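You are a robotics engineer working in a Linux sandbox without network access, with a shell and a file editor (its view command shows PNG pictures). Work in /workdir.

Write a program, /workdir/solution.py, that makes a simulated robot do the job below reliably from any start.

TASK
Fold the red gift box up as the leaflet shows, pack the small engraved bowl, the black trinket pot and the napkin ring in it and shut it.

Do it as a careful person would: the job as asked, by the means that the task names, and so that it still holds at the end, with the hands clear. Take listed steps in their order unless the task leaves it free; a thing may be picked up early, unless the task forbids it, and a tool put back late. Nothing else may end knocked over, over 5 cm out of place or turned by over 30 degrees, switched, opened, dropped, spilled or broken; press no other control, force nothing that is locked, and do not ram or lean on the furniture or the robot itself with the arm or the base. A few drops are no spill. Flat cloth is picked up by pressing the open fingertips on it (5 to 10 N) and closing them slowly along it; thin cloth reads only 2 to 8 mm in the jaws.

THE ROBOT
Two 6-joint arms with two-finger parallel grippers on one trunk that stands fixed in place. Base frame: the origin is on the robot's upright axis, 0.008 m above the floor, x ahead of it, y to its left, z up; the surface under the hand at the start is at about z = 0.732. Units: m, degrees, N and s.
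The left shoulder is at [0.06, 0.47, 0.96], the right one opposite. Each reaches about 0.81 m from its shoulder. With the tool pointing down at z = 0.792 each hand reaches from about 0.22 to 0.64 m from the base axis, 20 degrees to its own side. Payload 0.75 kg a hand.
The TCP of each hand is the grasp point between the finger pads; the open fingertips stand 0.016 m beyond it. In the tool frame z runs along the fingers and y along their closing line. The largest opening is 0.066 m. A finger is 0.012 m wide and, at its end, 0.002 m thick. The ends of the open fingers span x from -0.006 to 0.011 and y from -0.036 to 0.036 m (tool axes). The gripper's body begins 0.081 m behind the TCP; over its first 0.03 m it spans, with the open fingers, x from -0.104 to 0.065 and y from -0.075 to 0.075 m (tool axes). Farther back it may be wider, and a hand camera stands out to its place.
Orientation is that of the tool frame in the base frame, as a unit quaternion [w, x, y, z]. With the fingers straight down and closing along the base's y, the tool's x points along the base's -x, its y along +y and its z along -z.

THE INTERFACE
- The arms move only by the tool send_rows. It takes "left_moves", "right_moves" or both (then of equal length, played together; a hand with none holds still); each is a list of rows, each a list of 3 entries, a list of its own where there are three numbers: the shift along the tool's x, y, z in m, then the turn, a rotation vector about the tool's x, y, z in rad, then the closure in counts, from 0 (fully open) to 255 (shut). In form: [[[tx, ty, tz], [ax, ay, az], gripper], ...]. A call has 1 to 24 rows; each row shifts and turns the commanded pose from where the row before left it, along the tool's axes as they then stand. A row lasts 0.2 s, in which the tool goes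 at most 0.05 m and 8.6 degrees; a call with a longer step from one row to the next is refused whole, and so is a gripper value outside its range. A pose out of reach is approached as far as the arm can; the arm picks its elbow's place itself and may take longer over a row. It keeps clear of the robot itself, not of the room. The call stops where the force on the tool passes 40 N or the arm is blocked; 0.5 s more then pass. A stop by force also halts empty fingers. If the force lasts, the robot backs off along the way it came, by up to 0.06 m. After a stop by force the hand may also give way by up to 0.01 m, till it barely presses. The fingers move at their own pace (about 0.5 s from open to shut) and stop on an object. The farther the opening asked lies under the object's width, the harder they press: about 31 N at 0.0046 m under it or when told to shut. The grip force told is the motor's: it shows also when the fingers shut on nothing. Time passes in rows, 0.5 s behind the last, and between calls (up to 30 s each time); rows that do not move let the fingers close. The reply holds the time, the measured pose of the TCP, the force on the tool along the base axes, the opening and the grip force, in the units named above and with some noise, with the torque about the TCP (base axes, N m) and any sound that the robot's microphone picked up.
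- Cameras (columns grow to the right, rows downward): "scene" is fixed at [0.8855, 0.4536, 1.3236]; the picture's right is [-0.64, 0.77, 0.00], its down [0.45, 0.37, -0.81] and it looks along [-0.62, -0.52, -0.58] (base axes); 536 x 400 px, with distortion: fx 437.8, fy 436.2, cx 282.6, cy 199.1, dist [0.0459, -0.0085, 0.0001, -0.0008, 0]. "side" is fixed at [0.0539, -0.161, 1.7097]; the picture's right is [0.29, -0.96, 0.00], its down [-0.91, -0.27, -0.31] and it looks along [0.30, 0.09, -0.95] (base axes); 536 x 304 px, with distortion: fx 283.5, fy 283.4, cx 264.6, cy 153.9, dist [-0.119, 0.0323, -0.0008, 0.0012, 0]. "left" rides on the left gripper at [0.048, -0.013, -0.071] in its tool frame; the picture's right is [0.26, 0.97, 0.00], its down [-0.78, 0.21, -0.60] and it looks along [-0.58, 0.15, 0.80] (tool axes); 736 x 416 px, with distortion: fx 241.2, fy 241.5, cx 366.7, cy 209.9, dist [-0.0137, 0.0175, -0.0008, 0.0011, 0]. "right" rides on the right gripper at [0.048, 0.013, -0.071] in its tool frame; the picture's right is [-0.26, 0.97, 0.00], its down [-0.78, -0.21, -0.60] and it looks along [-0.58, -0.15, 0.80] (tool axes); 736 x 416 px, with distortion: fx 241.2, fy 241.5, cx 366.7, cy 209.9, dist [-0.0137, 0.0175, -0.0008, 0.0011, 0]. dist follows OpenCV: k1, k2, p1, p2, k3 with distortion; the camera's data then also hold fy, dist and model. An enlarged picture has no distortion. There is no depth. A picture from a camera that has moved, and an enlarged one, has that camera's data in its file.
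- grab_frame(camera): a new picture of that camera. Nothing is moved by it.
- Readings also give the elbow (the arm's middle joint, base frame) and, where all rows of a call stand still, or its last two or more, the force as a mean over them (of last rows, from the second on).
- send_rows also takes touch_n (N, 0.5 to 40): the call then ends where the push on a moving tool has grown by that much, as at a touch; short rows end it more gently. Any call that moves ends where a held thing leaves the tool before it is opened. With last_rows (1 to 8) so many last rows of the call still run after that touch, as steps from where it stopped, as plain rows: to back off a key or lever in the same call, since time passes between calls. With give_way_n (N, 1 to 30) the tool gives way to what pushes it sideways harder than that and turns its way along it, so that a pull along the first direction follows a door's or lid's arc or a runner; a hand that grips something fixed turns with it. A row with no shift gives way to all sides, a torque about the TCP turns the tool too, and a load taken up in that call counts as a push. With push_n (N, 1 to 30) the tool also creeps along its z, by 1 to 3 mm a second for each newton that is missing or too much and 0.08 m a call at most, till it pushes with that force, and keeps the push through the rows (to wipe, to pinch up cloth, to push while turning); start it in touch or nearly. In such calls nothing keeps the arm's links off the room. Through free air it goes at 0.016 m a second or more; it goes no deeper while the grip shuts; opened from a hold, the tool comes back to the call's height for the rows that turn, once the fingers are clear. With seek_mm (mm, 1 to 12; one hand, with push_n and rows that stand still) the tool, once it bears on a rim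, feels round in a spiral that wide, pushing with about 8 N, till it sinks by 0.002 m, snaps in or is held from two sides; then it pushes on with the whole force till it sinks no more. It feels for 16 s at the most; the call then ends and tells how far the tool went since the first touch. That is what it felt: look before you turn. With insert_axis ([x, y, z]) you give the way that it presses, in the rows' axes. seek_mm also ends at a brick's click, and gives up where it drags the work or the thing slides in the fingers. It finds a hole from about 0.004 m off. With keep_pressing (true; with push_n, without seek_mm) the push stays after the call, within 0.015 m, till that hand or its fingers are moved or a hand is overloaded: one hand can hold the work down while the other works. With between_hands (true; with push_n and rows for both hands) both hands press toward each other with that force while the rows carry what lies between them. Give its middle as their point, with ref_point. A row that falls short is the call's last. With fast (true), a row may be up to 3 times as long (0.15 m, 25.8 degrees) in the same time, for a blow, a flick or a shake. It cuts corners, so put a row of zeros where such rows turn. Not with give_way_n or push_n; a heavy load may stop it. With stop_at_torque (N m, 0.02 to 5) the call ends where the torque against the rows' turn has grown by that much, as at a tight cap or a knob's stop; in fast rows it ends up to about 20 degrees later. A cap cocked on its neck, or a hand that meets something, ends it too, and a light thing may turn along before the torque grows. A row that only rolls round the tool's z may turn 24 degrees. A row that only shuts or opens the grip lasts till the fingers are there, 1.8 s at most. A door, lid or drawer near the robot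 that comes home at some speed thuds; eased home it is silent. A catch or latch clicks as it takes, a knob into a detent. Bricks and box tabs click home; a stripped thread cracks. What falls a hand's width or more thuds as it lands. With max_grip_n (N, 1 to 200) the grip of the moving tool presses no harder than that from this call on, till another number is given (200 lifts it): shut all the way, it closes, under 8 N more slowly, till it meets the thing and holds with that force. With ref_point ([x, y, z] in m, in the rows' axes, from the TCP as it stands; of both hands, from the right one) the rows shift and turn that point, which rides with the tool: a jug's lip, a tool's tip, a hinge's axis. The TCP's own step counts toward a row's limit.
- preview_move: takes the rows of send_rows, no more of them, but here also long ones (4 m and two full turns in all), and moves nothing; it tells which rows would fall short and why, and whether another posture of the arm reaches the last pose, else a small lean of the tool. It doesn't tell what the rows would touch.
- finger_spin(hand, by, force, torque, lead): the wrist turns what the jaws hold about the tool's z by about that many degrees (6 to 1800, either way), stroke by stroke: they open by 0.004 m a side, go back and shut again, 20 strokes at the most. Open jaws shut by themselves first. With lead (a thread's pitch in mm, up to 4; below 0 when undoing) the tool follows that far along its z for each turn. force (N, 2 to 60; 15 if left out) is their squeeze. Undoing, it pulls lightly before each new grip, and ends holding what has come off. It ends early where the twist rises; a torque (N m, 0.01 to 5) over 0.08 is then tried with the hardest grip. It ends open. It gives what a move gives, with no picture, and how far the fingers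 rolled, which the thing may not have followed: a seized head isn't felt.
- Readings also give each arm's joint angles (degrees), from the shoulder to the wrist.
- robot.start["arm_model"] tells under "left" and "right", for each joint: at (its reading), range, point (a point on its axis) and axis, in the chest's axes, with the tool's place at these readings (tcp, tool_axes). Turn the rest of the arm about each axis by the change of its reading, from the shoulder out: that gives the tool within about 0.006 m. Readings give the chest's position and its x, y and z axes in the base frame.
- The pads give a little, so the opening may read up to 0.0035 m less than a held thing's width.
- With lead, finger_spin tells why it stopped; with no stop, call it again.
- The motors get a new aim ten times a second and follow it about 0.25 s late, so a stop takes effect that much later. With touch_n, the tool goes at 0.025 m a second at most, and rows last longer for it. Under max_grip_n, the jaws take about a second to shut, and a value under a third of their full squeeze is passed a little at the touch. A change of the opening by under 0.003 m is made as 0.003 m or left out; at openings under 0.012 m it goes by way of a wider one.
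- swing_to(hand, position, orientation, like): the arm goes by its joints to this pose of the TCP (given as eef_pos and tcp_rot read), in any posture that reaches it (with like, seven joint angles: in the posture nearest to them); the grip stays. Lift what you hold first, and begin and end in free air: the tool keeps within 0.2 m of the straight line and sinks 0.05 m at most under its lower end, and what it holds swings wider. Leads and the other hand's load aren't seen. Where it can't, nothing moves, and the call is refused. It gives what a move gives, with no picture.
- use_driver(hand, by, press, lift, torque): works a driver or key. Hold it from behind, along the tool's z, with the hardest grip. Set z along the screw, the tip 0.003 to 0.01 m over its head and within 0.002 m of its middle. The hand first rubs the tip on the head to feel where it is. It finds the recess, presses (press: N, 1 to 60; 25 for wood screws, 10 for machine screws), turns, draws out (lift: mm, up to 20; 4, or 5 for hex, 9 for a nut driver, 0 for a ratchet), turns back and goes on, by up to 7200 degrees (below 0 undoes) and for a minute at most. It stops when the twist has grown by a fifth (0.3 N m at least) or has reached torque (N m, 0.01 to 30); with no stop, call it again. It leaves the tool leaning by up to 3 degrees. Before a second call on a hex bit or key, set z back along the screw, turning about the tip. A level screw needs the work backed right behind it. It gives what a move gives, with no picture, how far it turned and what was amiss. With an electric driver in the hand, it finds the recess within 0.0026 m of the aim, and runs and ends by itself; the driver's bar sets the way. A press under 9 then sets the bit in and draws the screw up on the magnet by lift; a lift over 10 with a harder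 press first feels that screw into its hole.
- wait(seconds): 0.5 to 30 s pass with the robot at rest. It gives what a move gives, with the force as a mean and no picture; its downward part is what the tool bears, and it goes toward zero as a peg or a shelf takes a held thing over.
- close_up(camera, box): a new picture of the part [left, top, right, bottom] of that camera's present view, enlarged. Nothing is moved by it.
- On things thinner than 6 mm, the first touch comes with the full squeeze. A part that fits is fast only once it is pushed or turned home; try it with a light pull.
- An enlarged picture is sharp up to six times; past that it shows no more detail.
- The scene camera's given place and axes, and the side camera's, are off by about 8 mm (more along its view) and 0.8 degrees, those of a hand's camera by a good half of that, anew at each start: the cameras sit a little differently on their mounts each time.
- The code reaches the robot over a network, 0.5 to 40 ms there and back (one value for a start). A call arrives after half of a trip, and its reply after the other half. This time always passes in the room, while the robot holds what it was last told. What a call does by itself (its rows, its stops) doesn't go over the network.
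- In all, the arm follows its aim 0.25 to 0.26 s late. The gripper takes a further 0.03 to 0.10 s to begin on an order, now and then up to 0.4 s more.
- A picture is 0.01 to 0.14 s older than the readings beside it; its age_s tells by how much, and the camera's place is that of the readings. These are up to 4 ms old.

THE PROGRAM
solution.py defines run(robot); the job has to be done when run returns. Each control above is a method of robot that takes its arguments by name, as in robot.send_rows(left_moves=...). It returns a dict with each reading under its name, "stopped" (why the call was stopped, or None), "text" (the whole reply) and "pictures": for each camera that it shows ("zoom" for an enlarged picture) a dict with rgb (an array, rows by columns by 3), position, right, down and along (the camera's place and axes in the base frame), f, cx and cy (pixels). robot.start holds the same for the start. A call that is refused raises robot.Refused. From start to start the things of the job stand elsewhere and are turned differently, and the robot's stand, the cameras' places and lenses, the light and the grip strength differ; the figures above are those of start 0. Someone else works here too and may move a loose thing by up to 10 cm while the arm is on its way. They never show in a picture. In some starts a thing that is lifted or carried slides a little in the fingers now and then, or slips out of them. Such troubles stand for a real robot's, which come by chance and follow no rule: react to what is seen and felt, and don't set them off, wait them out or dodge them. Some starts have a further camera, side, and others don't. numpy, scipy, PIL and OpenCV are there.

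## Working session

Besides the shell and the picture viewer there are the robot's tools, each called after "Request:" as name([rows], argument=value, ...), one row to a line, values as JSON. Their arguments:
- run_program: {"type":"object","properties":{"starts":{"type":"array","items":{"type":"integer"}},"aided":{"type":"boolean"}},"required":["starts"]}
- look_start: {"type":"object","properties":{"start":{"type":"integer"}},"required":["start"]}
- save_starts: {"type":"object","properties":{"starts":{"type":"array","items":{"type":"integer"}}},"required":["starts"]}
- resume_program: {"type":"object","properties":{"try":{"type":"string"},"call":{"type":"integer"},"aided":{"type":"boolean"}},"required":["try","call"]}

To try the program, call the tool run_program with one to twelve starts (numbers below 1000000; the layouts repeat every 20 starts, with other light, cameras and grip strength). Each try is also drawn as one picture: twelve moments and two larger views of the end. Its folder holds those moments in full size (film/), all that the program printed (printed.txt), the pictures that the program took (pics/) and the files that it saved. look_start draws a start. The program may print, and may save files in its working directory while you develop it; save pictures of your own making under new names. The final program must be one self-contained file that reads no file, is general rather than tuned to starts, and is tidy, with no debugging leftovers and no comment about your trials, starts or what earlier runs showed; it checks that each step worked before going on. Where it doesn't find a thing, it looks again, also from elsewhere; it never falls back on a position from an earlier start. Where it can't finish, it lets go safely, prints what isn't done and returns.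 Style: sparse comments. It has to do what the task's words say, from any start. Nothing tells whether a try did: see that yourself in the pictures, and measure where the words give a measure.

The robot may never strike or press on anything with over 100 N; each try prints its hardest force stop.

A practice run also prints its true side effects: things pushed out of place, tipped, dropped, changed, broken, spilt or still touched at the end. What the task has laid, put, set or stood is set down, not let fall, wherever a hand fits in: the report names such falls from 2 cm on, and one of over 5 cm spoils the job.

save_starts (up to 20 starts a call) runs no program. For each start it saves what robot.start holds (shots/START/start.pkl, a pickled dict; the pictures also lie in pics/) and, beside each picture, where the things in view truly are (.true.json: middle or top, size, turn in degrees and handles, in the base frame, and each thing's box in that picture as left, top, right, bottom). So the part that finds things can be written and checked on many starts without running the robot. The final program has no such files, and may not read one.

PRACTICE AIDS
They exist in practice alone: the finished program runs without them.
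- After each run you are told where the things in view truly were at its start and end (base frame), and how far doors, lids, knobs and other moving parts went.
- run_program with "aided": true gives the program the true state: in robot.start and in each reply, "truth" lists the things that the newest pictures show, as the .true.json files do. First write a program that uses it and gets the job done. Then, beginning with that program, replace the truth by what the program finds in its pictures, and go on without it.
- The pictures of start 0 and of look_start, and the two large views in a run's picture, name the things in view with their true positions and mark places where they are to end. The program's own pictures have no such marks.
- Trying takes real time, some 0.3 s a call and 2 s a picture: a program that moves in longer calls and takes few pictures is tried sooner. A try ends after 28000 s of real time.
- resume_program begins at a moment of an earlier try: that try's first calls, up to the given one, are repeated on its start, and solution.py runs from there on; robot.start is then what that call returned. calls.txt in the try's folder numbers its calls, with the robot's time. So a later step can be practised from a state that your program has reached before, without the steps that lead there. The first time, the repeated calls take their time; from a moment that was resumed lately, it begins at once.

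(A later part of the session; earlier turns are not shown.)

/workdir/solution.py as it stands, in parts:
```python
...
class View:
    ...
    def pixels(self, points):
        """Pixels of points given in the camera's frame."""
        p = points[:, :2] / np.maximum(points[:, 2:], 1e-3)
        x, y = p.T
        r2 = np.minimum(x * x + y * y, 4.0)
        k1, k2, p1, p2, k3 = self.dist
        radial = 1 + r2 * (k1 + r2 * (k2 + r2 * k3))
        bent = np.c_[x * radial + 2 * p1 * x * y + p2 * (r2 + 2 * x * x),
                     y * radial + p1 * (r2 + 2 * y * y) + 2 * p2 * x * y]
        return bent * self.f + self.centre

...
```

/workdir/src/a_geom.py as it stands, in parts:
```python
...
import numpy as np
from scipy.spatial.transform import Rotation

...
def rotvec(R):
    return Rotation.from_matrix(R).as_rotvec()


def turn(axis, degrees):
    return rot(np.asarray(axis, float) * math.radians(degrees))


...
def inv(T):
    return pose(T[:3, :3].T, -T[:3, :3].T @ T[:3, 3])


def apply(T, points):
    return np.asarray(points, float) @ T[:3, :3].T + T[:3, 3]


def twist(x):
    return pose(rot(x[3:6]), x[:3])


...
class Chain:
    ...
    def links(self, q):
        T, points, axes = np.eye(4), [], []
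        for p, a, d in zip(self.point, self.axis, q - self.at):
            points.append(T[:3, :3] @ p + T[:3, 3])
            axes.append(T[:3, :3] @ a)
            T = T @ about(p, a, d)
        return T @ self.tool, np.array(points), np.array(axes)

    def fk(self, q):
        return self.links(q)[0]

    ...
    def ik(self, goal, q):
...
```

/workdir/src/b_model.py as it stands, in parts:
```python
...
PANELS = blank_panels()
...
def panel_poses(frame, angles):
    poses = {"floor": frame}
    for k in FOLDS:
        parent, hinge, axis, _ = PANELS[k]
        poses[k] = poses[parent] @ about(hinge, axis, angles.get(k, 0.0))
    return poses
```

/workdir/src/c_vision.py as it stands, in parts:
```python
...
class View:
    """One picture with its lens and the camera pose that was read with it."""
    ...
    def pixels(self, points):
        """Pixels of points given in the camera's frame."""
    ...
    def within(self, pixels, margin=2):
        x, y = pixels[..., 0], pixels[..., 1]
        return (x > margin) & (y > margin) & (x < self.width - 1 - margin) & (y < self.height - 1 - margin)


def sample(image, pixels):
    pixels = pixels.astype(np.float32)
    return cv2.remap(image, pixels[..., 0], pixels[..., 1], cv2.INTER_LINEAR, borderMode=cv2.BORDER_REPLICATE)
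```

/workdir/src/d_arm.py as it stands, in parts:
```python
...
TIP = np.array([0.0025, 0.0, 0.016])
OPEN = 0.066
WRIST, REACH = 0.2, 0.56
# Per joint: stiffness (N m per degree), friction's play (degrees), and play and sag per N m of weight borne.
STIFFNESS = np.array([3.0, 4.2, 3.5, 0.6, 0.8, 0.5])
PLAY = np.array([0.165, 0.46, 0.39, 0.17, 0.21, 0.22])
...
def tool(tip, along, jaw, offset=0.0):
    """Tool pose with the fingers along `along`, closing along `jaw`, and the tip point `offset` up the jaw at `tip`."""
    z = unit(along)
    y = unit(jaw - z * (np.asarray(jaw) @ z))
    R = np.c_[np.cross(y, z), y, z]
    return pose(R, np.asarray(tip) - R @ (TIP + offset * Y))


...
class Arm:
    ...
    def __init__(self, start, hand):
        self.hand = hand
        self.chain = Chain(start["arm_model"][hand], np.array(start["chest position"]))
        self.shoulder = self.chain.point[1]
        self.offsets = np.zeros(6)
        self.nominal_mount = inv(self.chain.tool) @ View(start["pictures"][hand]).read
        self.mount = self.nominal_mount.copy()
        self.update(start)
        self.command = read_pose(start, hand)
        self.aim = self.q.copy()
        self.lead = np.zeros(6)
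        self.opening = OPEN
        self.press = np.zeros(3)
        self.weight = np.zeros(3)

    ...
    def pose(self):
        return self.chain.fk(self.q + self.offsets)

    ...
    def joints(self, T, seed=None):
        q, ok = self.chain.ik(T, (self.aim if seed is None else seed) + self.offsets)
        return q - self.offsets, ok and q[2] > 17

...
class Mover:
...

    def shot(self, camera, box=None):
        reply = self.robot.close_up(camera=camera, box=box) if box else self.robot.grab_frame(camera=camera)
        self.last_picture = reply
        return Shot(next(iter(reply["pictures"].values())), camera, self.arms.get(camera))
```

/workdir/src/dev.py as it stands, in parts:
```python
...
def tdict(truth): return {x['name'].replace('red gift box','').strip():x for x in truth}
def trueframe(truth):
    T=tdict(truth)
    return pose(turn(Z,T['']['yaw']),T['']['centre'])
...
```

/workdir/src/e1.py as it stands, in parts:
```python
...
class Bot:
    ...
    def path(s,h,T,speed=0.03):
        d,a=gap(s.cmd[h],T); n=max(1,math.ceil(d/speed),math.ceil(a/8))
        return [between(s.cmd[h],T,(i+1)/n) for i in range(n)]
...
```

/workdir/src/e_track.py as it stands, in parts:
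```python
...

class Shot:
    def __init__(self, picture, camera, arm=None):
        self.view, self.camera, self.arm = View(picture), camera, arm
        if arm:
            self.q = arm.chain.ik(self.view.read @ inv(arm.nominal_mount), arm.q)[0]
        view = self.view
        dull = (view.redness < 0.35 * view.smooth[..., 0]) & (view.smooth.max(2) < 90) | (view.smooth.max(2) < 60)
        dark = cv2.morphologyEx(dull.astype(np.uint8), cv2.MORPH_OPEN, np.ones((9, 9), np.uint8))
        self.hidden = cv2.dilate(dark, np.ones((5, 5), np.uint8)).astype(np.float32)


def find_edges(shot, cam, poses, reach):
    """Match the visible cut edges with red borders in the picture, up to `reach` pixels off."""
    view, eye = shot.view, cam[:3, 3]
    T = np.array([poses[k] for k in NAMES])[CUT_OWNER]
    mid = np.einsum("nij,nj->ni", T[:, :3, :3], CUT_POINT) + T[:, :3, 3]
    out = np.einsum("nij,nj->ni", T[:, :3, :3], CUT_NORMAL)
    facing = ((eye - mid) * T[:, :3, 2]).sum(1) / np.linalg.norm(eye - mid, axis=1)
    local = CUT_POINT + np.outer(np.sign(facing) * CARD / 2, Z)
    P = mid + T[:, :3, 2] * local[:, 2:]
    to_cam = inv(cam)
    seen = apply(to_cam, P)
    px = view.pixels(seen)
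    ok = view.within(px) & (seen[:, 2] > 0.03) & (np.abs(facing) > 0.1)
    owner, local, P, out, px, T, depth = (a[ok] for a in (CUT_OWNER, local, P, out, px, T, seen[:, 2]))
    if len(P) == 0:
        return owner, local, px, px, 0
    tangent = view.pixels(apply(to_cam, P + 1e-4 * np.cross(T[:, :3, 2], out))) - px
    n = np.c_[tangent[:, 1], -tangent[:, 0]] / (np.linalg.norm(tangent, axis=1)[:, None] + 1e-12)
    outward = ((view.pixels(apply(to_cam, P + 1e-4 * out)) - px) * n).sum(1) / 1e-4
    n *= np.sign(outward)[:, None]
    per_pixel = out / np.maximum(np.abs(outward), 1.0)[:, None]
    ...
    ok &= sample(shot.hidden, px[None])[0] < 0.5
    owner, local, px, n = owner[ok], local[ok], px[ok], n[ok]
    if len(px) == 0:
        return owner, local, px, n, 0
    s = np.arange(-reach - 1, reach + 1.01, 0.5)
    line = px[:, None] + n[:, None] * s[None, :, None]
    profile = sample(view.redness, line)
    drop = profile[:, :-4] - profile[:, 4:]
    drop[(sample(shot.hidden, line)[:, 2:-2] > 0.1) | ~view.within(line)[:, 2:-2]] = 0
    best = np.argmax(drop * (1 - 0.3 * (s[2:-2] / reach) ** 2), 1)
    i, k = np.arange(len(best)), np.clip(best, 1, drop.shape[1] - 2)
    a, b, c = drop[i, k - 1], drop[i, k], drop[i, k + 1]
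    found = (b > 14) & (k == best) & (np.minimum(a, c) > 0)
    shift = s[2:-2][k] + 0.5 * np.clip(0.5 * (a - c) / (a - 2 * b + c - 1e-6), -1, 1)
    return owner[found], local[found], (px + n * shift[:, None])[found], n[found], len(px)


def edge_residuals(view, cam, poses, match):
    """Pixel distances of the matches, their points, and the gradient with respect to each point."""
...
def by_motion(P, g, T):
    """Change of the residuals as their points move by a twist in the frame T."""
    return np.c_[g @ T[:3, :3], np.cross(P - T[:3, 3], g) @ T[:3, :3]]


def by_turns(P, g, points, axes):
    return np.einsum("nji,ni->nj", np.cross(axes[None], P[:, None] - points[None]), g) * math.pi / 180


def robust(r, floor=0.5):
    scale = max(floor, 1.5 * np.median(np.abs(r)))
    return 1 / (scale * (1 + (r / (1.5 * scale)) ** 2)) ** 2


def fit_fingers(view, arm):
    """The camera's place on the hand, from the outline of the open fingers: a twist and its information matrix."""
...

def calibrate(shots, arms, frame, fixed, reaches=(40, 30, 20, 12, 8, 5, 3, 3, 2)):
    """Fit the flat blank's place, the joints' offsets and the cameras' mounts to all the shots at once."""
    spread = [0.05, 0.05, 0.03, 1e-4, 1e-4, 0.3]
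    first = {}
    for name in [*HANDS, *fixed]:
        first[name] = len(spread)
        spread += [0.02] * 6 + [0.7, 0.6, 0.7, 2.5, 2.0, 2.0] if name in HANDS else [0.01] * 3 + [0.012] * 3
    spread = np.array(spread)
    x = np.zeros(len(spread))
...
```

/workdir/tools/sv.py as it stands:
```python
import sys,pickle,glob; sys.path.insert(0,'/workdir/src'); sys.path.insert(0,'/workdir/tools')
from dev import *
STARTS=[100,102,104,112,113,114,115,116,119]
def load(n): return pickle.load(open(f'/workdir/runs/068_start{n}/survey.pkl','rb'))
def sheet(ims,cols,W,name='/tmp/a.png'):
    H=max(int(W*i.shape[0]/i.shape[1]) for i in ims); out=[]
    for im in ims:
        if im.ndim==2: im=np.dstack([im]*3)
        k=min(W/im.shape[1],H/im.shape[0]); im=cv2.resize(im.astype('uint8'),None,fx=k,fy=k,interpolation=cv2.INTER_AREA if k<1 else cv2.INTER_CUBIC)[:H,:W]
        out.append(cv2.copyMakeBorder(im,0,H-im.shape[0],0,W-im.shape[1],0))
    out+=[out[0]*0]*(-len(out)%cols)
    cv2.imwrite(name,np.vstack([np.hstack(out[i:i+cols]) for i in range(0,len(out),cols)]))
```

View /tmp/a.png

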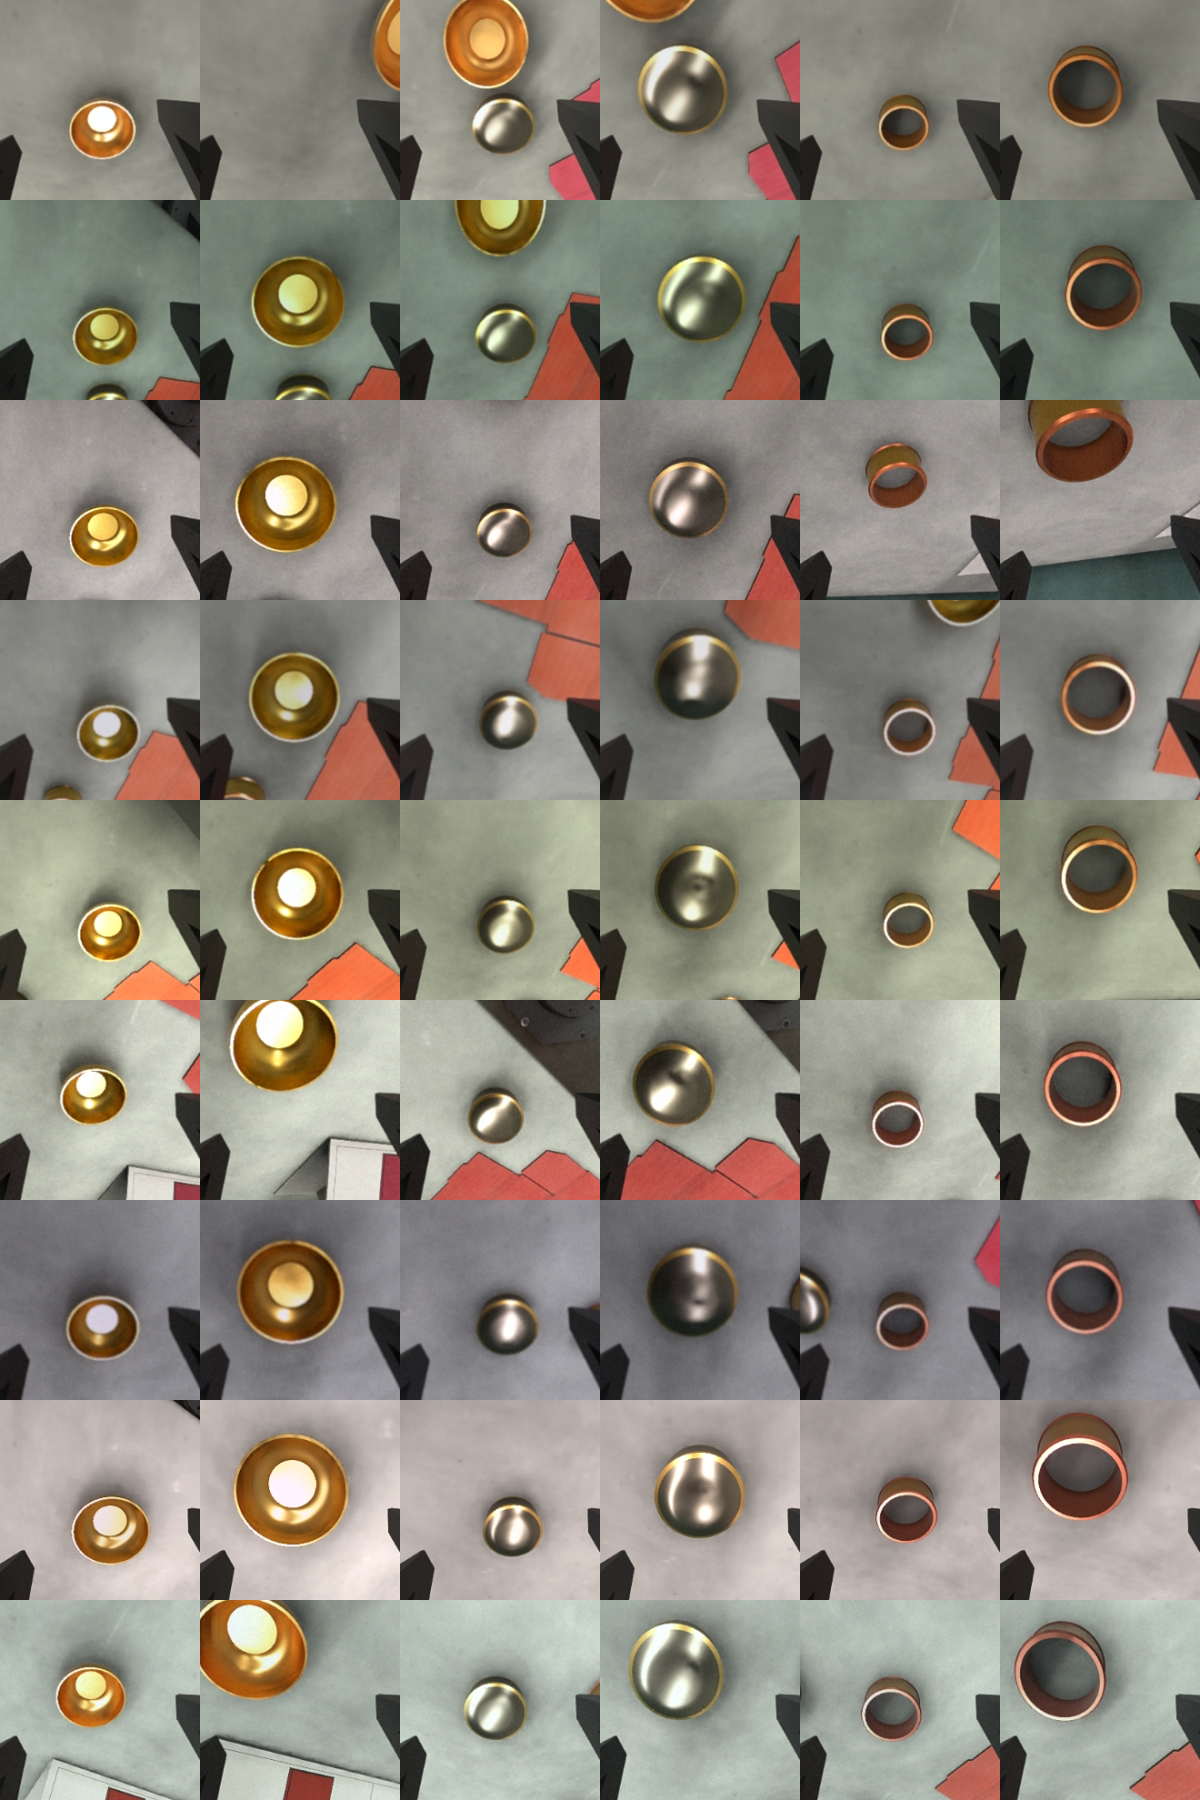

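View /tmp/b.png

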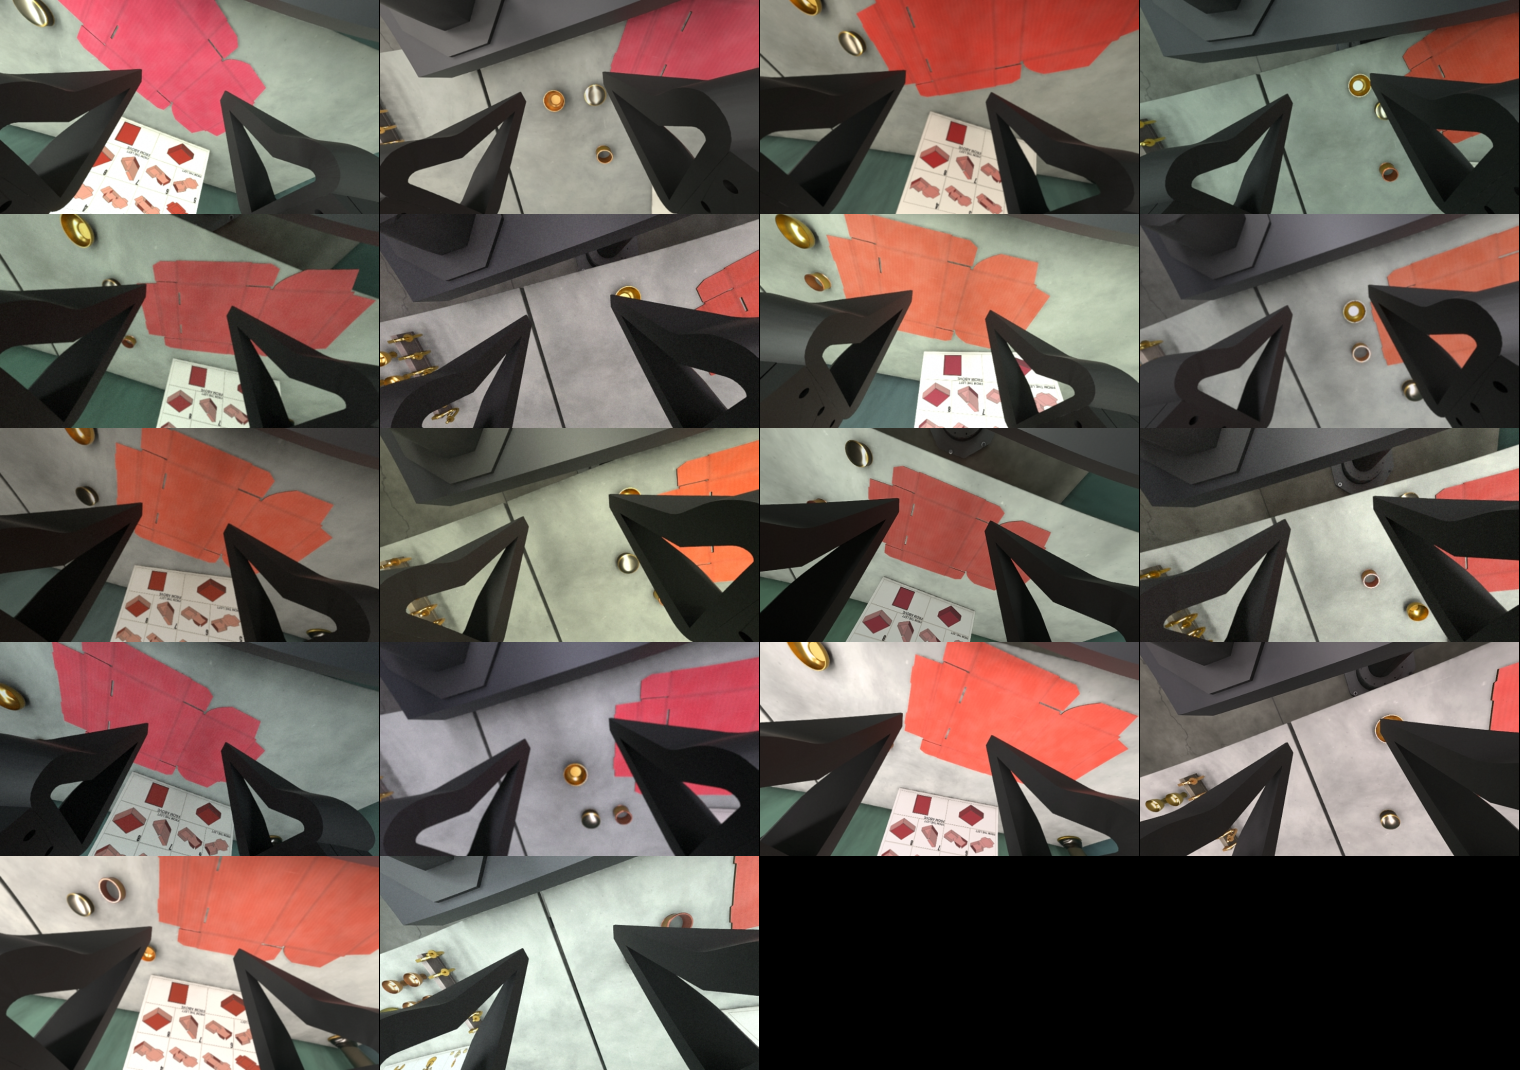

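```bash
cd /workdir && cat >> tools/sv.py <<'E'
ITEMS=('small engraved bowl','black trinket pot','napkin ring')
class R0:
    def __init__(s,start): s.start=start
def setup(n,cal=True):
    import os
    d=load(n); s=Mover(R0(d['start']))
    for h,a in s.arms.items(): a.seen_mount=fit_fingers(View(d['start']['pictures'][h]),a); a.mount=a.nominal_mount@twist(a.seen_mount[0])
    S={}
    for k in ('survey','cal')+ITEMS:
        for h,p,q in d.get(k,[]):
            s.arms[h].q=q; S.setdefault(k,[]).append(Shot(p,h,s.arms[h]))
    s.frame=trueframe(d['start']['truth'])
    if cal:
        f=f'/tmp/cal{n}.pkl'
        if not os.path.exists(f):
            fr,err=calibrate(S['cal'],s.arms,s.frame,{})
            pickle.dump((fr,{h:(a.mount,a.offsets) for h,a in s.arms.items()}),open(f,'wb'))
            print(n,np.round(err*10),(fr[:3,3]-s.frame[:3,3])*1000,s.left.offsets,s.right.offsets)
        s.frame,m=pickle.load(open(f,'rb'))
        for h,a in s.arms.items(): a.mount,a.offsets=m[h]
    return d,s,S
def campose(sh): return sh.arm.chain.fk(sh.q+sh.arm.offsets)@sh.arm.mount
E
time python3 - <<'E'
import sys; sys.path.insert(0,'/workdir/tools')
from sv import *
import warnings; warnings.simplefilter('ignore')
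ims=[]
for n in STARTS:
    d,s,S=setup(n); res=.003
    xs=np.arange(0.85,0.05,-res); ys=np.arange(0.7,-0.8,-res); Xg,Yg=np.meshgrid(xs,ys,indexing='ij')
    P=np.stack([Xg,Yg,np.full_like(Xg,s.frame[2,3])],-1).reshape(-1,3); st=[]
    for sh in S['survey']+S['cal']:
        c=apply(inv(campose(sh)),P); px=sh.view.pixels(c).reshape(*Xg.shape,2)
        im=sample(sh.view.smooth,px); bad=~sh.view.within(px)|(c[:,2].reshape(Xg.shape)<.02)|(sample(sh.hidden,px)>.5)
        im[bad]=np.nan; st.append(im)
    im=np.nan_to_num(np.nanmedian(st,0)).astype('uint8')[...,::-1].copy()
    pix=lambda p:(int((0.7-p[1])/res),int((0.85-p[0])/res))
    for x in np.arange(.1,.9,.1):
        for y in np.arange(-.7,.7,.1): cv2.circle(im,pix((x,y)),2 if abs(y)<.01 or abs(x-.4)<.01 else 1,(255,0,0),-1)
    cv2.putText(im,str(n),(5,20),0,.7,(255,255,255),2); ims.append(im)
sheet(ims,3,500)
E
```

```text
100 [2. 5. 3. 5. 2. 2. 2. 3. 2. 3. 2. 3.] [3.2 2.  0.3] [-0.5  0.2 -0.  -0.3  0.7  0.8] [ 0.1  0.5  0.3 -0.2 -2.4  1.2]
102 [2. 3. 3. 5. 2. 5. 3. 3. 2. 4. 5. 2.] [5.8 2.  5. ] [ 1.8  0.5 -1.2 -5.2 -0.6 -2. ] [-1.   0.3 -0.9  0.9  0.8 -8.2]
104 [3. 2. 3. 4. 3. 4. 4. 6. 3. 4. 5. 4.] [7.  5.2 0.6] [-0.4  0.  -0.2 -1.  -1.1  0.8] [-0.7  0.5 -0.7  2.5 -1.9  1.1]
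112 [3. 2. 4. 6. 4. 4. 3. 5. 4. 3. 3. 3.] [-3.   4.  -1.4] [-0.1  0.2 -0.2 -0.4  1.9 -1.9] [-0.9  0.1  0.1  3.4  0.4  1.1]
113 [4. 5. 5. 4. 2. 5. 3. 7. 4. 3. 4. 4.] [ 6.7 -2.5 -0.8] [ 1.1  0.3 -0.4 -1.2 -2.9  2.6] [-1.6  0.3 -0.3  2.   1.2 -0.9]
114 [3. 6. 4. 6. 2. 3. 5. 4. 6. 5. 6. 4.] [-0.4  7.5  2.7] [-1.4 -1.   0.6  2.2  1.9  3.7] [ 0.1 -0.6  0.5  2.9 -2.9 -1.5]
115 [2. 6. 4. 5. 3. 3. 2. 4. 4. 4. 3. 5.] [ 1.9  8.  -1.3] [-1.6  0.4 -0.1  0.3  3.3 -1.7] [ 0.8  0.2 -0.   0.7 -3.3 -0.2]
116 [5. 4. 3. 7. 2. 4. 3. 4. 4. 5. 4. 6.] [ 3.5  4.8 -2.4] [-0.3  0.7 -0.2 -1.5 -0.   2.5] [ 1.3  1.1 -1.2 -2.2 -2.   1.3]
119 [ 5.  3.  3.  5. 12.  5.  4.  3.  3.  6.  2.  4.] [3.  5.1 0.4] [ 0.   0.6 -0.4 -3.9  0.9  1. ] [ 2.2  1.7 -1.5 -3.3 -4.6  2.1]
real	0m13.352s
user	0m15.353s
sys	0m0.424s
```

View /tmp/a.png

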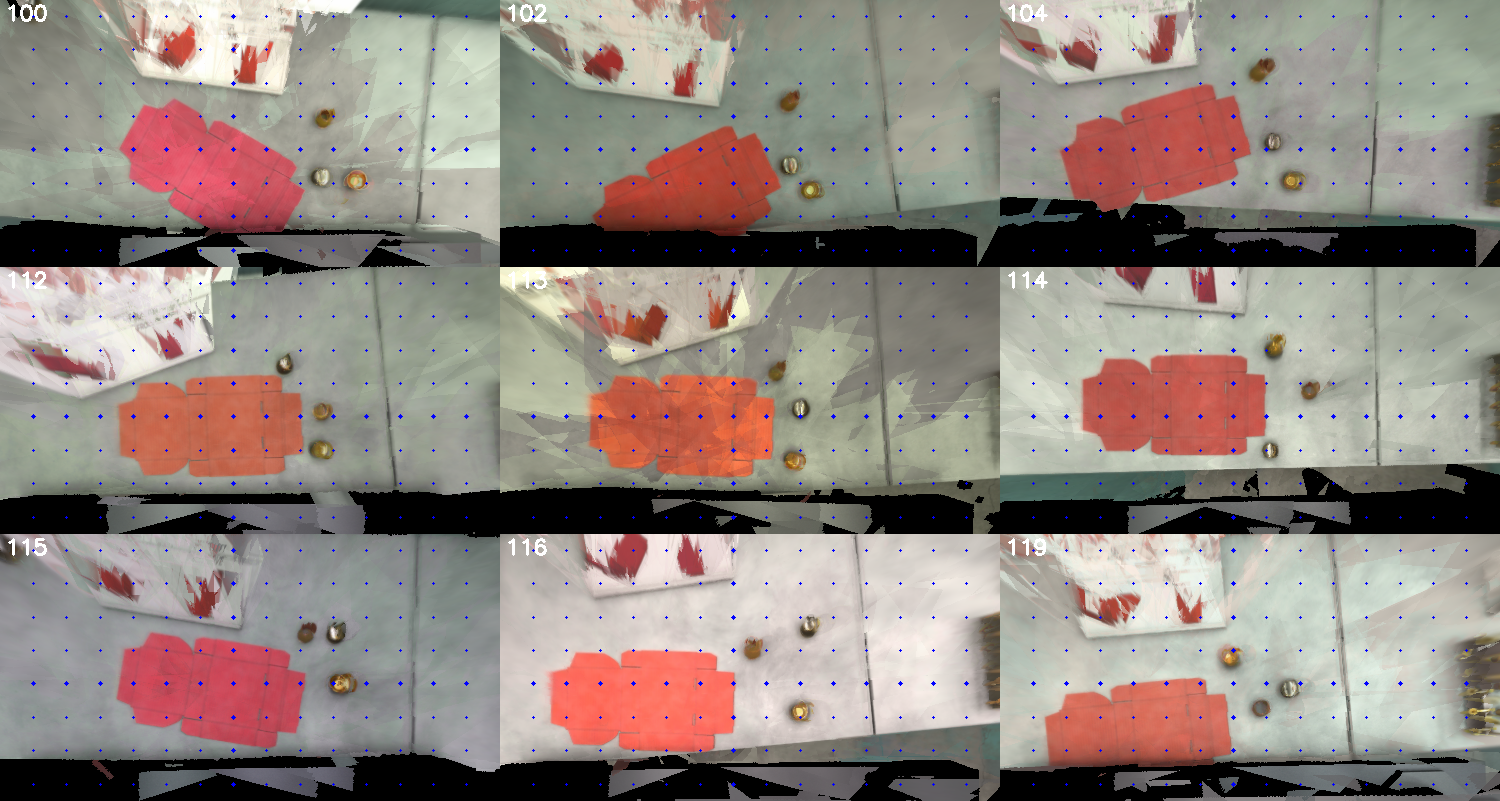

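```bash
cd /workdir
python3 - <<'E'
import sys; sys.path.insert(0,'/workdir/tools')
from sv import *
def finger_mask(view,arm,width):
    mask=np.zeros((view.height,view.width),np.uint8)
    rings=[[(x,y,z) for x in xs for y in ys] for z,xs,ys in((16,(-2.5,7.5),(0,2)),(-29,(-18,17),(2,22)),(-45,(-22,22),(4,60)),(-64,(-25,30),(4,60)))]
    for side in(1,-1):
        P=(np.array(rings)/1000+width/2*Y)*[1,side,1]
        for a,b in zip(P,P[1:]):
            c=apply(inv(arm.mount),np.vstack([a,b]))
            px=c[:,:2]/np.maximum(c[:,2:],.004)*view.f+view.centre
            cv2.fillConvexPoly(mask,cv2.convexHull(px.astype(np.int32)),1)
    return mask
ims=[]
for n in(112,116):
    d,s,S=setup(n)
    for sh in(S['survey'][2],S['survey'][7]):
        m=finger_mask(sh.view,sh.arm,.066); im=(255*(sh.view.rgb[...,::-1]/255.)**.6).astype('uint8').copy()
        cv2.drawContours(im,cv2.findContours(m,1,1)[0],-1,(0,255,255)); ims.append(im)
sheet(ims,2,600)
E
```

```text
(no output)
```

View /tmp/a.png

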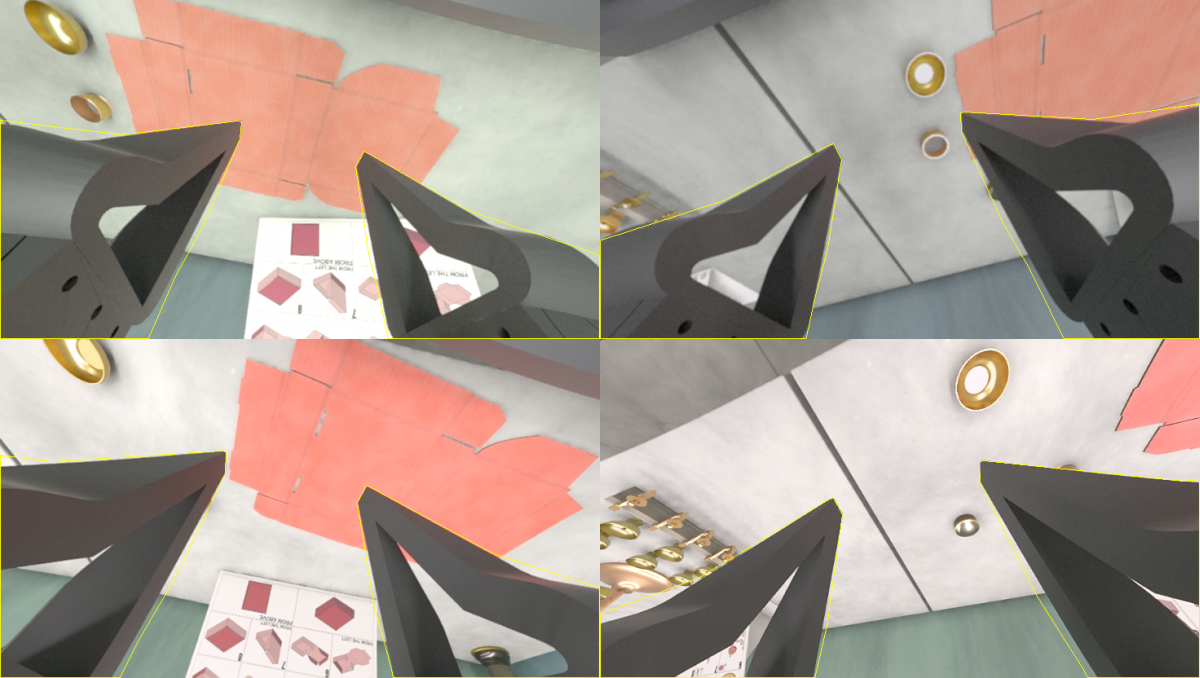

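```bash
cd /workdir && mkdir -p old && cp -r src old/src1 && cp -r tools old/tools1 && rm src/e0.py src/e1.py src/e2.py && mv src/x.py src/x_survey.py
cat > src/c_vision.py <<'E'
from b_model import *  # BUILD-DROP


# Cross-sections of a finger from its tip back, in the tool's frame with y from the closing face.
FINGER = np.array([[(x, y, z) for x in xs for y in ys] for z, xs, ys in (
    (16, (-2.5, 7.5), (0, 2)), (-29, (-18, 17), (2, 22)), (-45, (-25, 22), (4, 60)), (-64, (-30, 30), (4, 60)))]) / 1000


def sample(image, pixels):
    pixels = pixels.astype(np.float32)
    return cv2.remap(image, pixels[..., 0], pixels[..., 1], cv2.INTER_LINEAR, borderMode=cv2.BORDER_REPLICATE)


def camera_reading(picture):
    U, _, V = np.linalg.svd(np.array([picture["right"], picture["down"], picture["along"]]).T)
    return pose(U @ V, picture["position"])


class Shot:
    """A picture from a hand's camera, with the joint readings that go with it."""

    def __init__(self, picture, arm):
        self.arm = arm
        self.q = arm.chain.ik(camera_reading(picture) @ inv(arm.nominal_mount), arm.q)[0]
        self.f = np.array([picture["f"], picture.get("fy", picture["f"])])
        self.centre = np.array([picture["cx"], picture["cy"]])
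        self.dist = np.array(picture.get("dist", np.zeros(5)), float)
        self.rgb = cv2.GaussianBlur(picture["rgb"].astype(np.float32), (0, 0), 0.8)
        r, g, b = np.moveaxis(self.rgb, 2, 0)
        self.redness = r - np.maximum(g, b)
        self.red = np.clip((self.redness / (r + 10) - 0.2) / 0.2, 0, 1)
        fingers = np.pad(np.zeros(np.subtract(r.shape, 2), np.uint8), 1, constant_values=1)
        for side in (1, -1):
            sections = apply(inv(arm.mount), (FINGER + arm.width / 2 * Y) * [1, side, 1])
            px = (sections[..., :2] / np.maximum(sections[..., 2:], 0.004) * self.f + self.centre).astype(np.int32)
            for a, b in zip(px, px[1:]):
                cv2.fillConvexPoly(fingers, cv2.convexHull(np.vstack([a, b])), 1)
        dark = (self.red < 0.5) & (self.rgb.max(2) < 70) | (self.rgb.max(2) < 40)
        dark = cv2.morphologyEx(dark.astype(np.uint8), cv2.MORPH_OPEN, np.ones((9, 9), np.uint8))
        self.fingers, self.hidden = (cv2.dilate(mask, np.ones((5, 5), np.uint8)).astype(np.float32)
                                     for mask in (fingers, fingers | dark))

    @property
    def camera(self):
        return self.arm.chain.fk(self.q + self.arm.offsets) @ self.arm.mount

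    def pixels(self, points):
        """Pixels of points given in the camera's frame."""
        x, y = np.moveaxis(points[..., :2] / np.maximum(points[..., 2:], 1e-4), -1, 0)
        r2 = np.minimum(x * x + y * y, 4.0)
        k1, k2, p1, p2, k3 = self.dist
        x, y = np.clip(x, -9, 9), np.clip(y, -9, 9)
        radial = 1 + r2 * (k1 + r2 * (k2 + r2 * k3))
        return np.stack([x * radial + 2 * p1 * x * y + p2 * (r2 + 2 * x * x),
                         y * radial + p1 * (r2 + 2 * y * y) + 2 * p2 * x * y], -1) * self.f + self.centre

    def lookup(self, image, points):
        """What a layer of the picture shows at a grid of points in the room, and whether each is in sight."""
        px = self.pixels(apply(inv(self.camera), points))
        return sample(image, px), sample(self.fingers, px) < 0.1
E
cat > src/f_find.py <<'E'
from e_track import *  # BUILD-DROP


ITEM_HEIGHT = 0.023
LEAFLET_HALF, LEAFLET_LEAN = 0.21, 20


def grid(xs, ys, z=0.0):
    x, y = np.meshgrid(xs, ys, indexing="ij")
    return np.stack([x, y, np.full(x.shape, z)], -1)


def blend(layers, seen, doubt=0.3):
    """Mean over the pictures that show each point, drawn toward zero where few do."""
    return sum(layer * ok for layer, ok in zip(layers, seen)) / (sum(seen) + doubt)


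def peak(score):
    return np.unravel_index(np.argmax(score), score.shape)


def find_blank(shots, height):
    """The rough place of the flat blank, and how much of its outline is filled with red."""
    step = 0.004
    points = grid(np.arange(0.1, 0.8, step), np.arange(-0.6, 0.8, step), height)
    reds, seen = zip(*(shot.lookup((2 * shot.red - 1) * (1 - shot.hidden), points) for shot in shots))
    red = blend(reds, seen).astype(np.float32) * (points[..., 0] > PLATE[0])
    found = []
    for yaw in range(-180, 180, 3):
        shape = np.zeros((201, 201), np.float32)
        for *_, outline in PANELS.values():
            corners = outline @ turn(Z, yaw)[:2, :2].T / step + 100
            cv2.fillPoly(shape, [np.round(corners[:, ::-1]).astype(np.int32)], 1)
        score = cv2.filter2D(red, -1, shape / shape.sum(), borderType=cv2.BORDER_CONSTANT)
        found.append((pose(turn(Z, yaw), points[peak(score)]), score.max()))
    return max(found, key=lambda match: match[1])


def find_table_edge(shots, height):
    """The table's near edge as x = a + b y; the robot's plate stands in for an edge that it hides."""
    xs, ys = np.arange(0.14, 0.36, 0.002), np.arange(-0.6, 0.6, 0.01)
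    found = [(0.08, PLATE[0], 0.0)]
    for slope in np.arange(-0.2, 0.2, 0.006):
        points = grid(xs, ys, height)
        points[..., 0] += slope * ys
        greys, seen = zip(*(shot.lookup(shot.rgb, points) for shot in shots))
        seen = [ok & (grey[..., 0] < 1.3 * grey[..., 1]) & (points[..., 0] > PLATE[0] + 0.02)
                for grey, ok in zip(greys, seen)]
        steps = [np.clip(np.log((grey[4:, :, 1] + 5) / (grey[:-4, :, 1] + 5)), -0.3, 0.3) for grey in greys]
        rise = np.sort(blend(steps, [ok[4:] & ok[:-4] for ok in seen]), 1)[:, -60:].mean(1)
        found.append((rise.max(), xs[2 + rise.argmax()], slope))
    return max(found)


def find_leaflet(shots, height):
    """The middle of the leaflet's foot, x toward its back: the leaning plane on which the pictures agree."""
    sheet = grid(np.arange(0.015, 0.26, 0.005), np.arange(-0.45, 0.45, 0.005)) @ turn(Y, LEAFLET_LEAN - 90).T
    prints = [cv2.GaussianBlur(shot.redness / (shot.rgb[..., 0] + 30), (0, 0), 1.2) for shot in shots]

    def agreement(x, yaw):
        T = pose(turn(Z, yaw), [x, 0.22, height])
        marks = []
        for shot, image in zip(shots, prints):
            ink, seen = shot.lookup(image, apply(T, sheet))
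            marks.append(np.clip(ink - cv2.blur(ink, (7, 7)), -0.08, 0.08) * (cv2.blur(seen * 1.0, (7, 7)) > 0.99))
        along = (sum(marks) ** 2 - sum(mark ** 2 for mark in marks))[3:].sum(0)
        along = np.convolve(along, np.hanning(round(2.4 * LEAFLET_HALF / 0.005)) ** 0.5, "same")
        return along.max(), x, yaw, T @ pose(None, sheet[0, along.argmax(), 1] * Y)

    best = max(agreement(x, yaw) for x in np.arange(0.46, 0.86, 0.012) for yaw in range(-35, 36, 7))
    return max(agreement(best[1] + dx, best[2] + dyaw) for dx in np.arange(-0.009, 0.01, 0.003) for dyaw in range(-6, 7, 2))


def find_rims(shots, xs, ys, height, least=0.45):
    """Round rims of an item's size, best first: (score, centre, radius)."""
    step = xs[1] - xs[0]
    points = grid(xs, ys, height)
    slopes, seen = [], []
    for shot in shots:
        colour, ok = shot.lookup(shot.rgb, points)
        colour = cv2.GaussianBlur(np.log(colour + 15), (0, 0), 0.8)
        gx, gy = np.gradient(2 * colour - colour.mean(2, keepdims=True), axis=(0, 1))
        slopes.append(((gx + 1j * gy) ** 2).sum(2) / ((gx ** 2 + gy ** 2).sum(2) + 0.005))
        seen.append(cv2.blur(ok * 1.0, (5, 5)) > 0.99)
    slope = blend(slopes, seen)
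    radii = np.arange(0.018, 0.035, step / 2)
    span = np.arange(-round(0.04 / step), round(0.04 / step) + 1) * step
    spoke = span[:, None] + 1j * span
    scores = []
    for radius in radii:
        ring = np.exp(-((np.abs(spoke) - radius) / step) ** 2)
        scores.append(fftconvolve(slope, ring / ring.sum() * np.exp(-2j * np.angle(spoke)), "same").real)
    scores, rims = np.array(scores), []
    while scores.max() > least:
        k, i, j = peak(scores)
        rims.append((scores[k, i, j], points[i, j], radii[k]))
        scores[:, np.linalg.norm(points - points[i, j], axis=2) < 0.036] = 0
    return rims
E
python3 - <<'E'
import re
p='/workdir/src/e_track.py'; t=open(p).read()
a=t.index('class Shot:'); b=t.index('def find_edges')
t=t[:a]+t[b:]
t=t.replace('    view, eye = shot.view, cam[:3, 3]\n','    eye = cam[:3, 3]\n').replace('view.within(px) & ','').replace(' | ~view.within(line)[:, 2:-2]','').replace('drop[(sample(shot.hidden, line)[:, 2:-2] > 0.1)]','drop[sample(shot.hidden, line)[:, 2:-2] > 0.1]')
t=t.replace('shot.view','shot').replace('view.smooth','view.rgb').replace('view.','shot.').replace('(view,','(shot,')
a=t.index('def calibrate')
t=t[:a]+'''def calibrate(shots, frame, reaches=(40, 30, 20, 12, 8, 5, 3, 3, 2)):
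    """Fit the flat blank's place, the joints' offsets and the cameras' mounts to all the shots at once."""
    arms = list(dict.fromkeys(shot.arm for shot in shots))
    spread = np.array([0.05, 0.05, 0.03, 1e-4, 1e-4, 0.3] + ([0.02] * 6 + [0.8, 0.6, 0.7, 2.5, 2.2, 2.5]) * len(arms))
    mounts = [inv(arm.nominal_mount) @ arm.mount for arm in arms]
    x = np.hstack([np.zeros(6)] + [np.r_[T[:3, 3], rotvec(T[:3, :3]), arm.offsets] for arm, T in zip(arms, mounts)])
    first = {arm: 6 + 12 * i for i, arm in enumerate(arms)}
    slack = np.diag(1 / np.array([3e-4] * 3 + [1e-3] * 3) ** 2)
    poses = panel_poses(frame, {})
    for reach in reaches:
        matches = [find_edges(shot, shot.camera, poses, reach) for shot in shots]
        for _ in range(3):
            H, b, errors = np.diag(1 / spread ** 2), x / spread ** 2, []
            for arm, i in first.items():
                mount, sure = arm.seen_mount
                H[i:i + 6, i:i + 6] += sure
                b[i:i + 6] += sure @ (x[i:i + 6] - mount)
            for shot, match in zip(shots, matches):
                if len(match[0]) < 20:
                    errors.append(np.inf)
                    continue
                T, points, axes = shot.arm.chain.links(shot.q + shot.arm.offsets)
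                cam = T @ shot.arm.mount
                r, P, g = edge_residuals(shot, cam, poses, match)
                i, J = first[shot.arm], np.zeros((len(r), len(x)))
                J[:, :6] = by_motion(P, g, poses["floor"])
                J[:, i:i + 6] = own = -by_motion(P, g, cam)
                J[:, i + 6:i + 12] = -by_turns(P, g, points, axes)
                w = robust(r) / 3
                link = J.T @ (own * w[:, None]) @ np.linalg.inv(own.T @ (own * w[:, None]) + slack)
                H += J.T @ (J * w[:, None]) - link @ own.T @ (J * w[:, None])
                b += J.T @ (w * r) - link @ own.T @ (w * r)
                errors.append(np.median(np.abs(r)))
            x -= np.linalg.solve(H, b)
            poses = panel_poses(frame @ twist(x[:6]), {})
            for arm, i in first.items():
                arm.mount, arm.offsets = arm.nominal_mount @ twist(x[i:i + 6]), x[i + 6:i + 12].copy()
    return poses["floor"], np.array(errors)
'''
open(p,'w').write(t)
p='/workdir/src/d_arm.py'; t=open(p).read()
t=t.replace('View(start["pictures"][hand]).read','camera_reading(start["pictures"][hand])').replace('WRIST, REACH = 0.2, 0.56\n','WRIST, REACH = 0.2, 0.56\nPLATE = np.array([0.165, np.inf, 0.83])\n')
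a=t.index('    def shot(')
t=t[:a]+'''    def shot(self, arm):
        return Shot(self.robot.grab_frame(camera=arm.hand)["pictures"][arm.hand], arm)
'''
open(p,'w').write(t)
p='/workdir/src/a_geom.py'; t=open(p).read()
t=t.replace('from scipy.spatial.transform','from scipy.signal import fftconvolve\nfrom scipy.spatial import cKDTree\nfrom scipy.spatial.transform'); open(p,'w').write(t)
p='/workdir/tools/sv.py'; t=open(p).read()
t=t.replace("View(d['start']['pictures'][h])","Shot(d['start']['pictures'][h],a)").replace("Shot(p,h,s.arms[h])","Shot(p,s.arms[h])").replace("calibrate(S['cal'],s.arms,s.frame,{})","calibrate(S['cal'],s.frame)")
open(p,'w').write(t)
E
cat > tools/t1.py <<'E'
from sv import *
import time
for n in STARTS:
    d,f,_=setup(n); d,s,S=setup(n,False); t=time.time()
    F,sc=find_blank(S['survey'],.742); e=inv(f.frame)@F; t1=time.time()
    print(n,f'{sc:.2f}',e[:3,3]*1000,f'{np.degrees(rotvec(e[:3,:3])[2]):.1f}',end=' ')
    F,err=calibrate(S['survey'],F); t2=time.time(); print(np.round(err*10),end=' ')
    for h,sg in(('left',1),('right',-1)):
        T=tool([.4,.15*sg,.745],-Z,-sg*X); q=f.arms[h].joints(T,np.array([-50*sg,0,60,0,70,0]))[0]
        print((apply(inv(F)@s.arms[h].chain.fk(q+s.arms[h].offsets),TIP)-apply(inv(f.frame)@T,TIP))*1000,end=' ')
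    print(f'{t1-t:.1f} {t2-t1:.1f}')
    z=F[2,3]-.0016; t=time.time(); e=find_table_edge(S['survey'],z); t1=time.time(); l=find_leaflet(S['survey'],z); t2=time.time()
    print('   edge',np.round(e,3).tolist(),'leaf',round(l[0],1),np.round(l[3][:2,3],3).tolist(),l[2],end=' ')
    if 'leaflet' in d['truth']: k=d['truth']['leaflet']; print('true',np.round(apply(pose(turn(Z,k['yaw']+90),k['centre']),[-.0965,0,0])[:2],3).tolist(),k['yaw']+90,end=' ')
    r=find_rims(S['survey'][4:],np.arange(.15,.72,.002),np.arange(-.56,.15,.002),z+.021,.2); t3=time.time()
    G=F@inv(trueframe(d['start']['truth'])); T0={**d['truth'],**tdict(d['start']['truth'])}; C=apply(G,[T0[k]['centre'] for k in ITEMS])
    print(f'{t1-t:.1f} {t2-t1:.1f} {t3-t2:.1f}\n  ',[f"{a:.2f}:{np.linalg.norm((C-c)[:,:2],axis=1).argmin()}/{np.linalg.norm((C-c)[:,:2],axis=1).min()*1000:.0f}/r{b*1000:.0f}" for a,c,b in r[:5]])
E
cd tools && python3 t1.py
```

```text
Traceback (most recent call last):
  File "/workdir/tools/t1.py", line 5, in <module>
    F,sc=find_blank(S['survey'],.742); e=inv(f.frame)@F; t1=time.time()
         ^^^^^^^^^^
NameError: name 'find_blank' is not defined
```

```bash
cd /workdir && sed -i 's/^from e_track import \*/from f_find import */' src/g_hands.py && cd tools && python3 t1.py
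```

```text
100 0.78 [ -3.  -15.5   8.7] -0.4 [ 2.  4.  2.  2. 10.  4.  7.  6.  2.] [ 0.2 -0.9 -0.7] [-2.   3.7  1.6] 0.5 0.5
   edge [0.084, 0.194, -0.008] leaf 11.2 [0.619, 0.182] -17 0.6 2.7 0.2
   ['0.83:2/3/r19', '0.83:0/2/r27', '0.69:1/2/r27', '0.36:2/285/r33', '0.30:2/267/r19']
102 0.57 [-6.4 -9.1  4. ] 7.4 [4. 3. 5. 3. 7. 5. 2. 5. 2.] [ 0.6  2.3 -0.9] [-0.1  2.8  2.9] 0.5 0.4
   edge [0.096, 0.156, -0.104] leaf 25.0 [0.569, 0.28] -7 true [0.549, 0.247] -7.0 0.6 2.7 0.2
   ['0.89:0/4/r27', '0.81:2/1/r20', '0.71:1/3/r28', '0.27:1/198/r26', '0.25:1/151/r25']
104 0.70 [-19.3  -1.9  -3.6] -1.1 [ 2.  3.  4.  4.  5.  2. inf  3.  2.] [-4.5  2.5 -3.3] [-2.3  1.3  1.5] 0.5 0.4
   edge [0.277, 0.224, 0.052] leaf 19.7 [0.635, 0.315] 5 0.6 2.5 0.2
   ['0.86:0/1/r29', '0.68:1/2/r24', '0.66:2/3/r24', '0.25:0/164/r18', '0.25:1/142/r24']
112 0.74 [ 13.6 -11.5  -3.6] 0.9 [2. 3. 5. 2. 4. 4. 6. 6. 2.] [-1.4 -0.4 -1.9] [-0.3  1.2  0.9] 0.5 0.4
   edge [0.09, 0.19, -0.002] leaf 18.0 [0.526, 0.313] 21 0.6 2.6 0.2
   ['0.87:0/2/r26', '0.80:2/1/r19', '0.72:1/3/r27', '0.37:0/360/r20', '0.28:1/241/r21']
113 0.77 [-6.9  2.2 -7.2] 2.7 [2. 3. 5. 2. 5. 4. 7. 4. 2.] [-3.8  0.3 -2.9] [-1.3  1.3  1.4] 0.5 0.4
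   edge [0.18, 0.194, -0.008] leaf 21.2 [0.598, 0.235] 12 0.6 2.5 0.2
   ['0.84:0/4/r26', '0.72:2/1/r20', '0.71:1/4/r26', '0.39:2/224/r33', '0.29:0/143/r25']
114 0.72 [  7.4 -24.5  -5.7] -6.0 [2. 3. 5. 2. 1. 3. 6. 5. 2.] [-0.9  1.5 -2.7] [2.  1.  0.3] 0.5 0.4
   edge [0.283, 0.25, -0.02] leaf 13.6 [0.741, 0.285] -7 0.6 2.4 0.2
   ['0.79:2/5/r18', '0.76:0/4/r27', '0.75:1/1/r24', '0.25:0/119/r26', '0.24:1/117/r23']
115 0.78 [  4.8 -22.5  -4.7] -2.8 [2. 5. 3. 2. 9. 5. 5. 7. 2.] [-0.8 -0.7 -1.6] [0.4 2.  0.5] 0.5 0.4
   edge [0.109, 0.192, 0.004] leaf 14.0 [0.623, 0.269] -11 0.6 2.4 0.2
   ['0.88:0/3/r29', '0.77:1/3/r27', '0.72:2/5/r20', '0.32:2/430/r27', '0.27:2/110/r24']
116 0.83 [ -5.1 -13.9  -0.6] -1.3 [ 3.  4.  8.  4.  6.  5. inf 13.  2.] [-4.6  0.  -1.2] [-2.2  0.1  0.9] 0.5 0.4
   edge [0.274, 0.206, -0.092] leaf 19.4 [0.68, 0.31] 5 0.6 2.5 0.2
   ['0.85:0/3/r30', '0.78:1/2/r25', '0.70:2/4/r23', '0.29:0/283/r25', '0.28:0/117/r28']
119 0.57 [-24.3 -30.8   6.6] 0.1 [ 3.  4.  3.  4.  3.  3. inf inf  1.] [0.1 1.6 0.1] [-1.9  1.6  9.4] 0.5 0.4
   edge [0.104, 0.192, 0.004] leaf 25.3 [0.556, 0.354] -30 true [0.55, 0.218] 3.0 0.6 2.5 0.1
   ['0.77:0/2/r27', '0.76:2/2/r23', '0.70:1/4/r26', '0.24:2/161/r25', '0.22:0/110/r20']
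```

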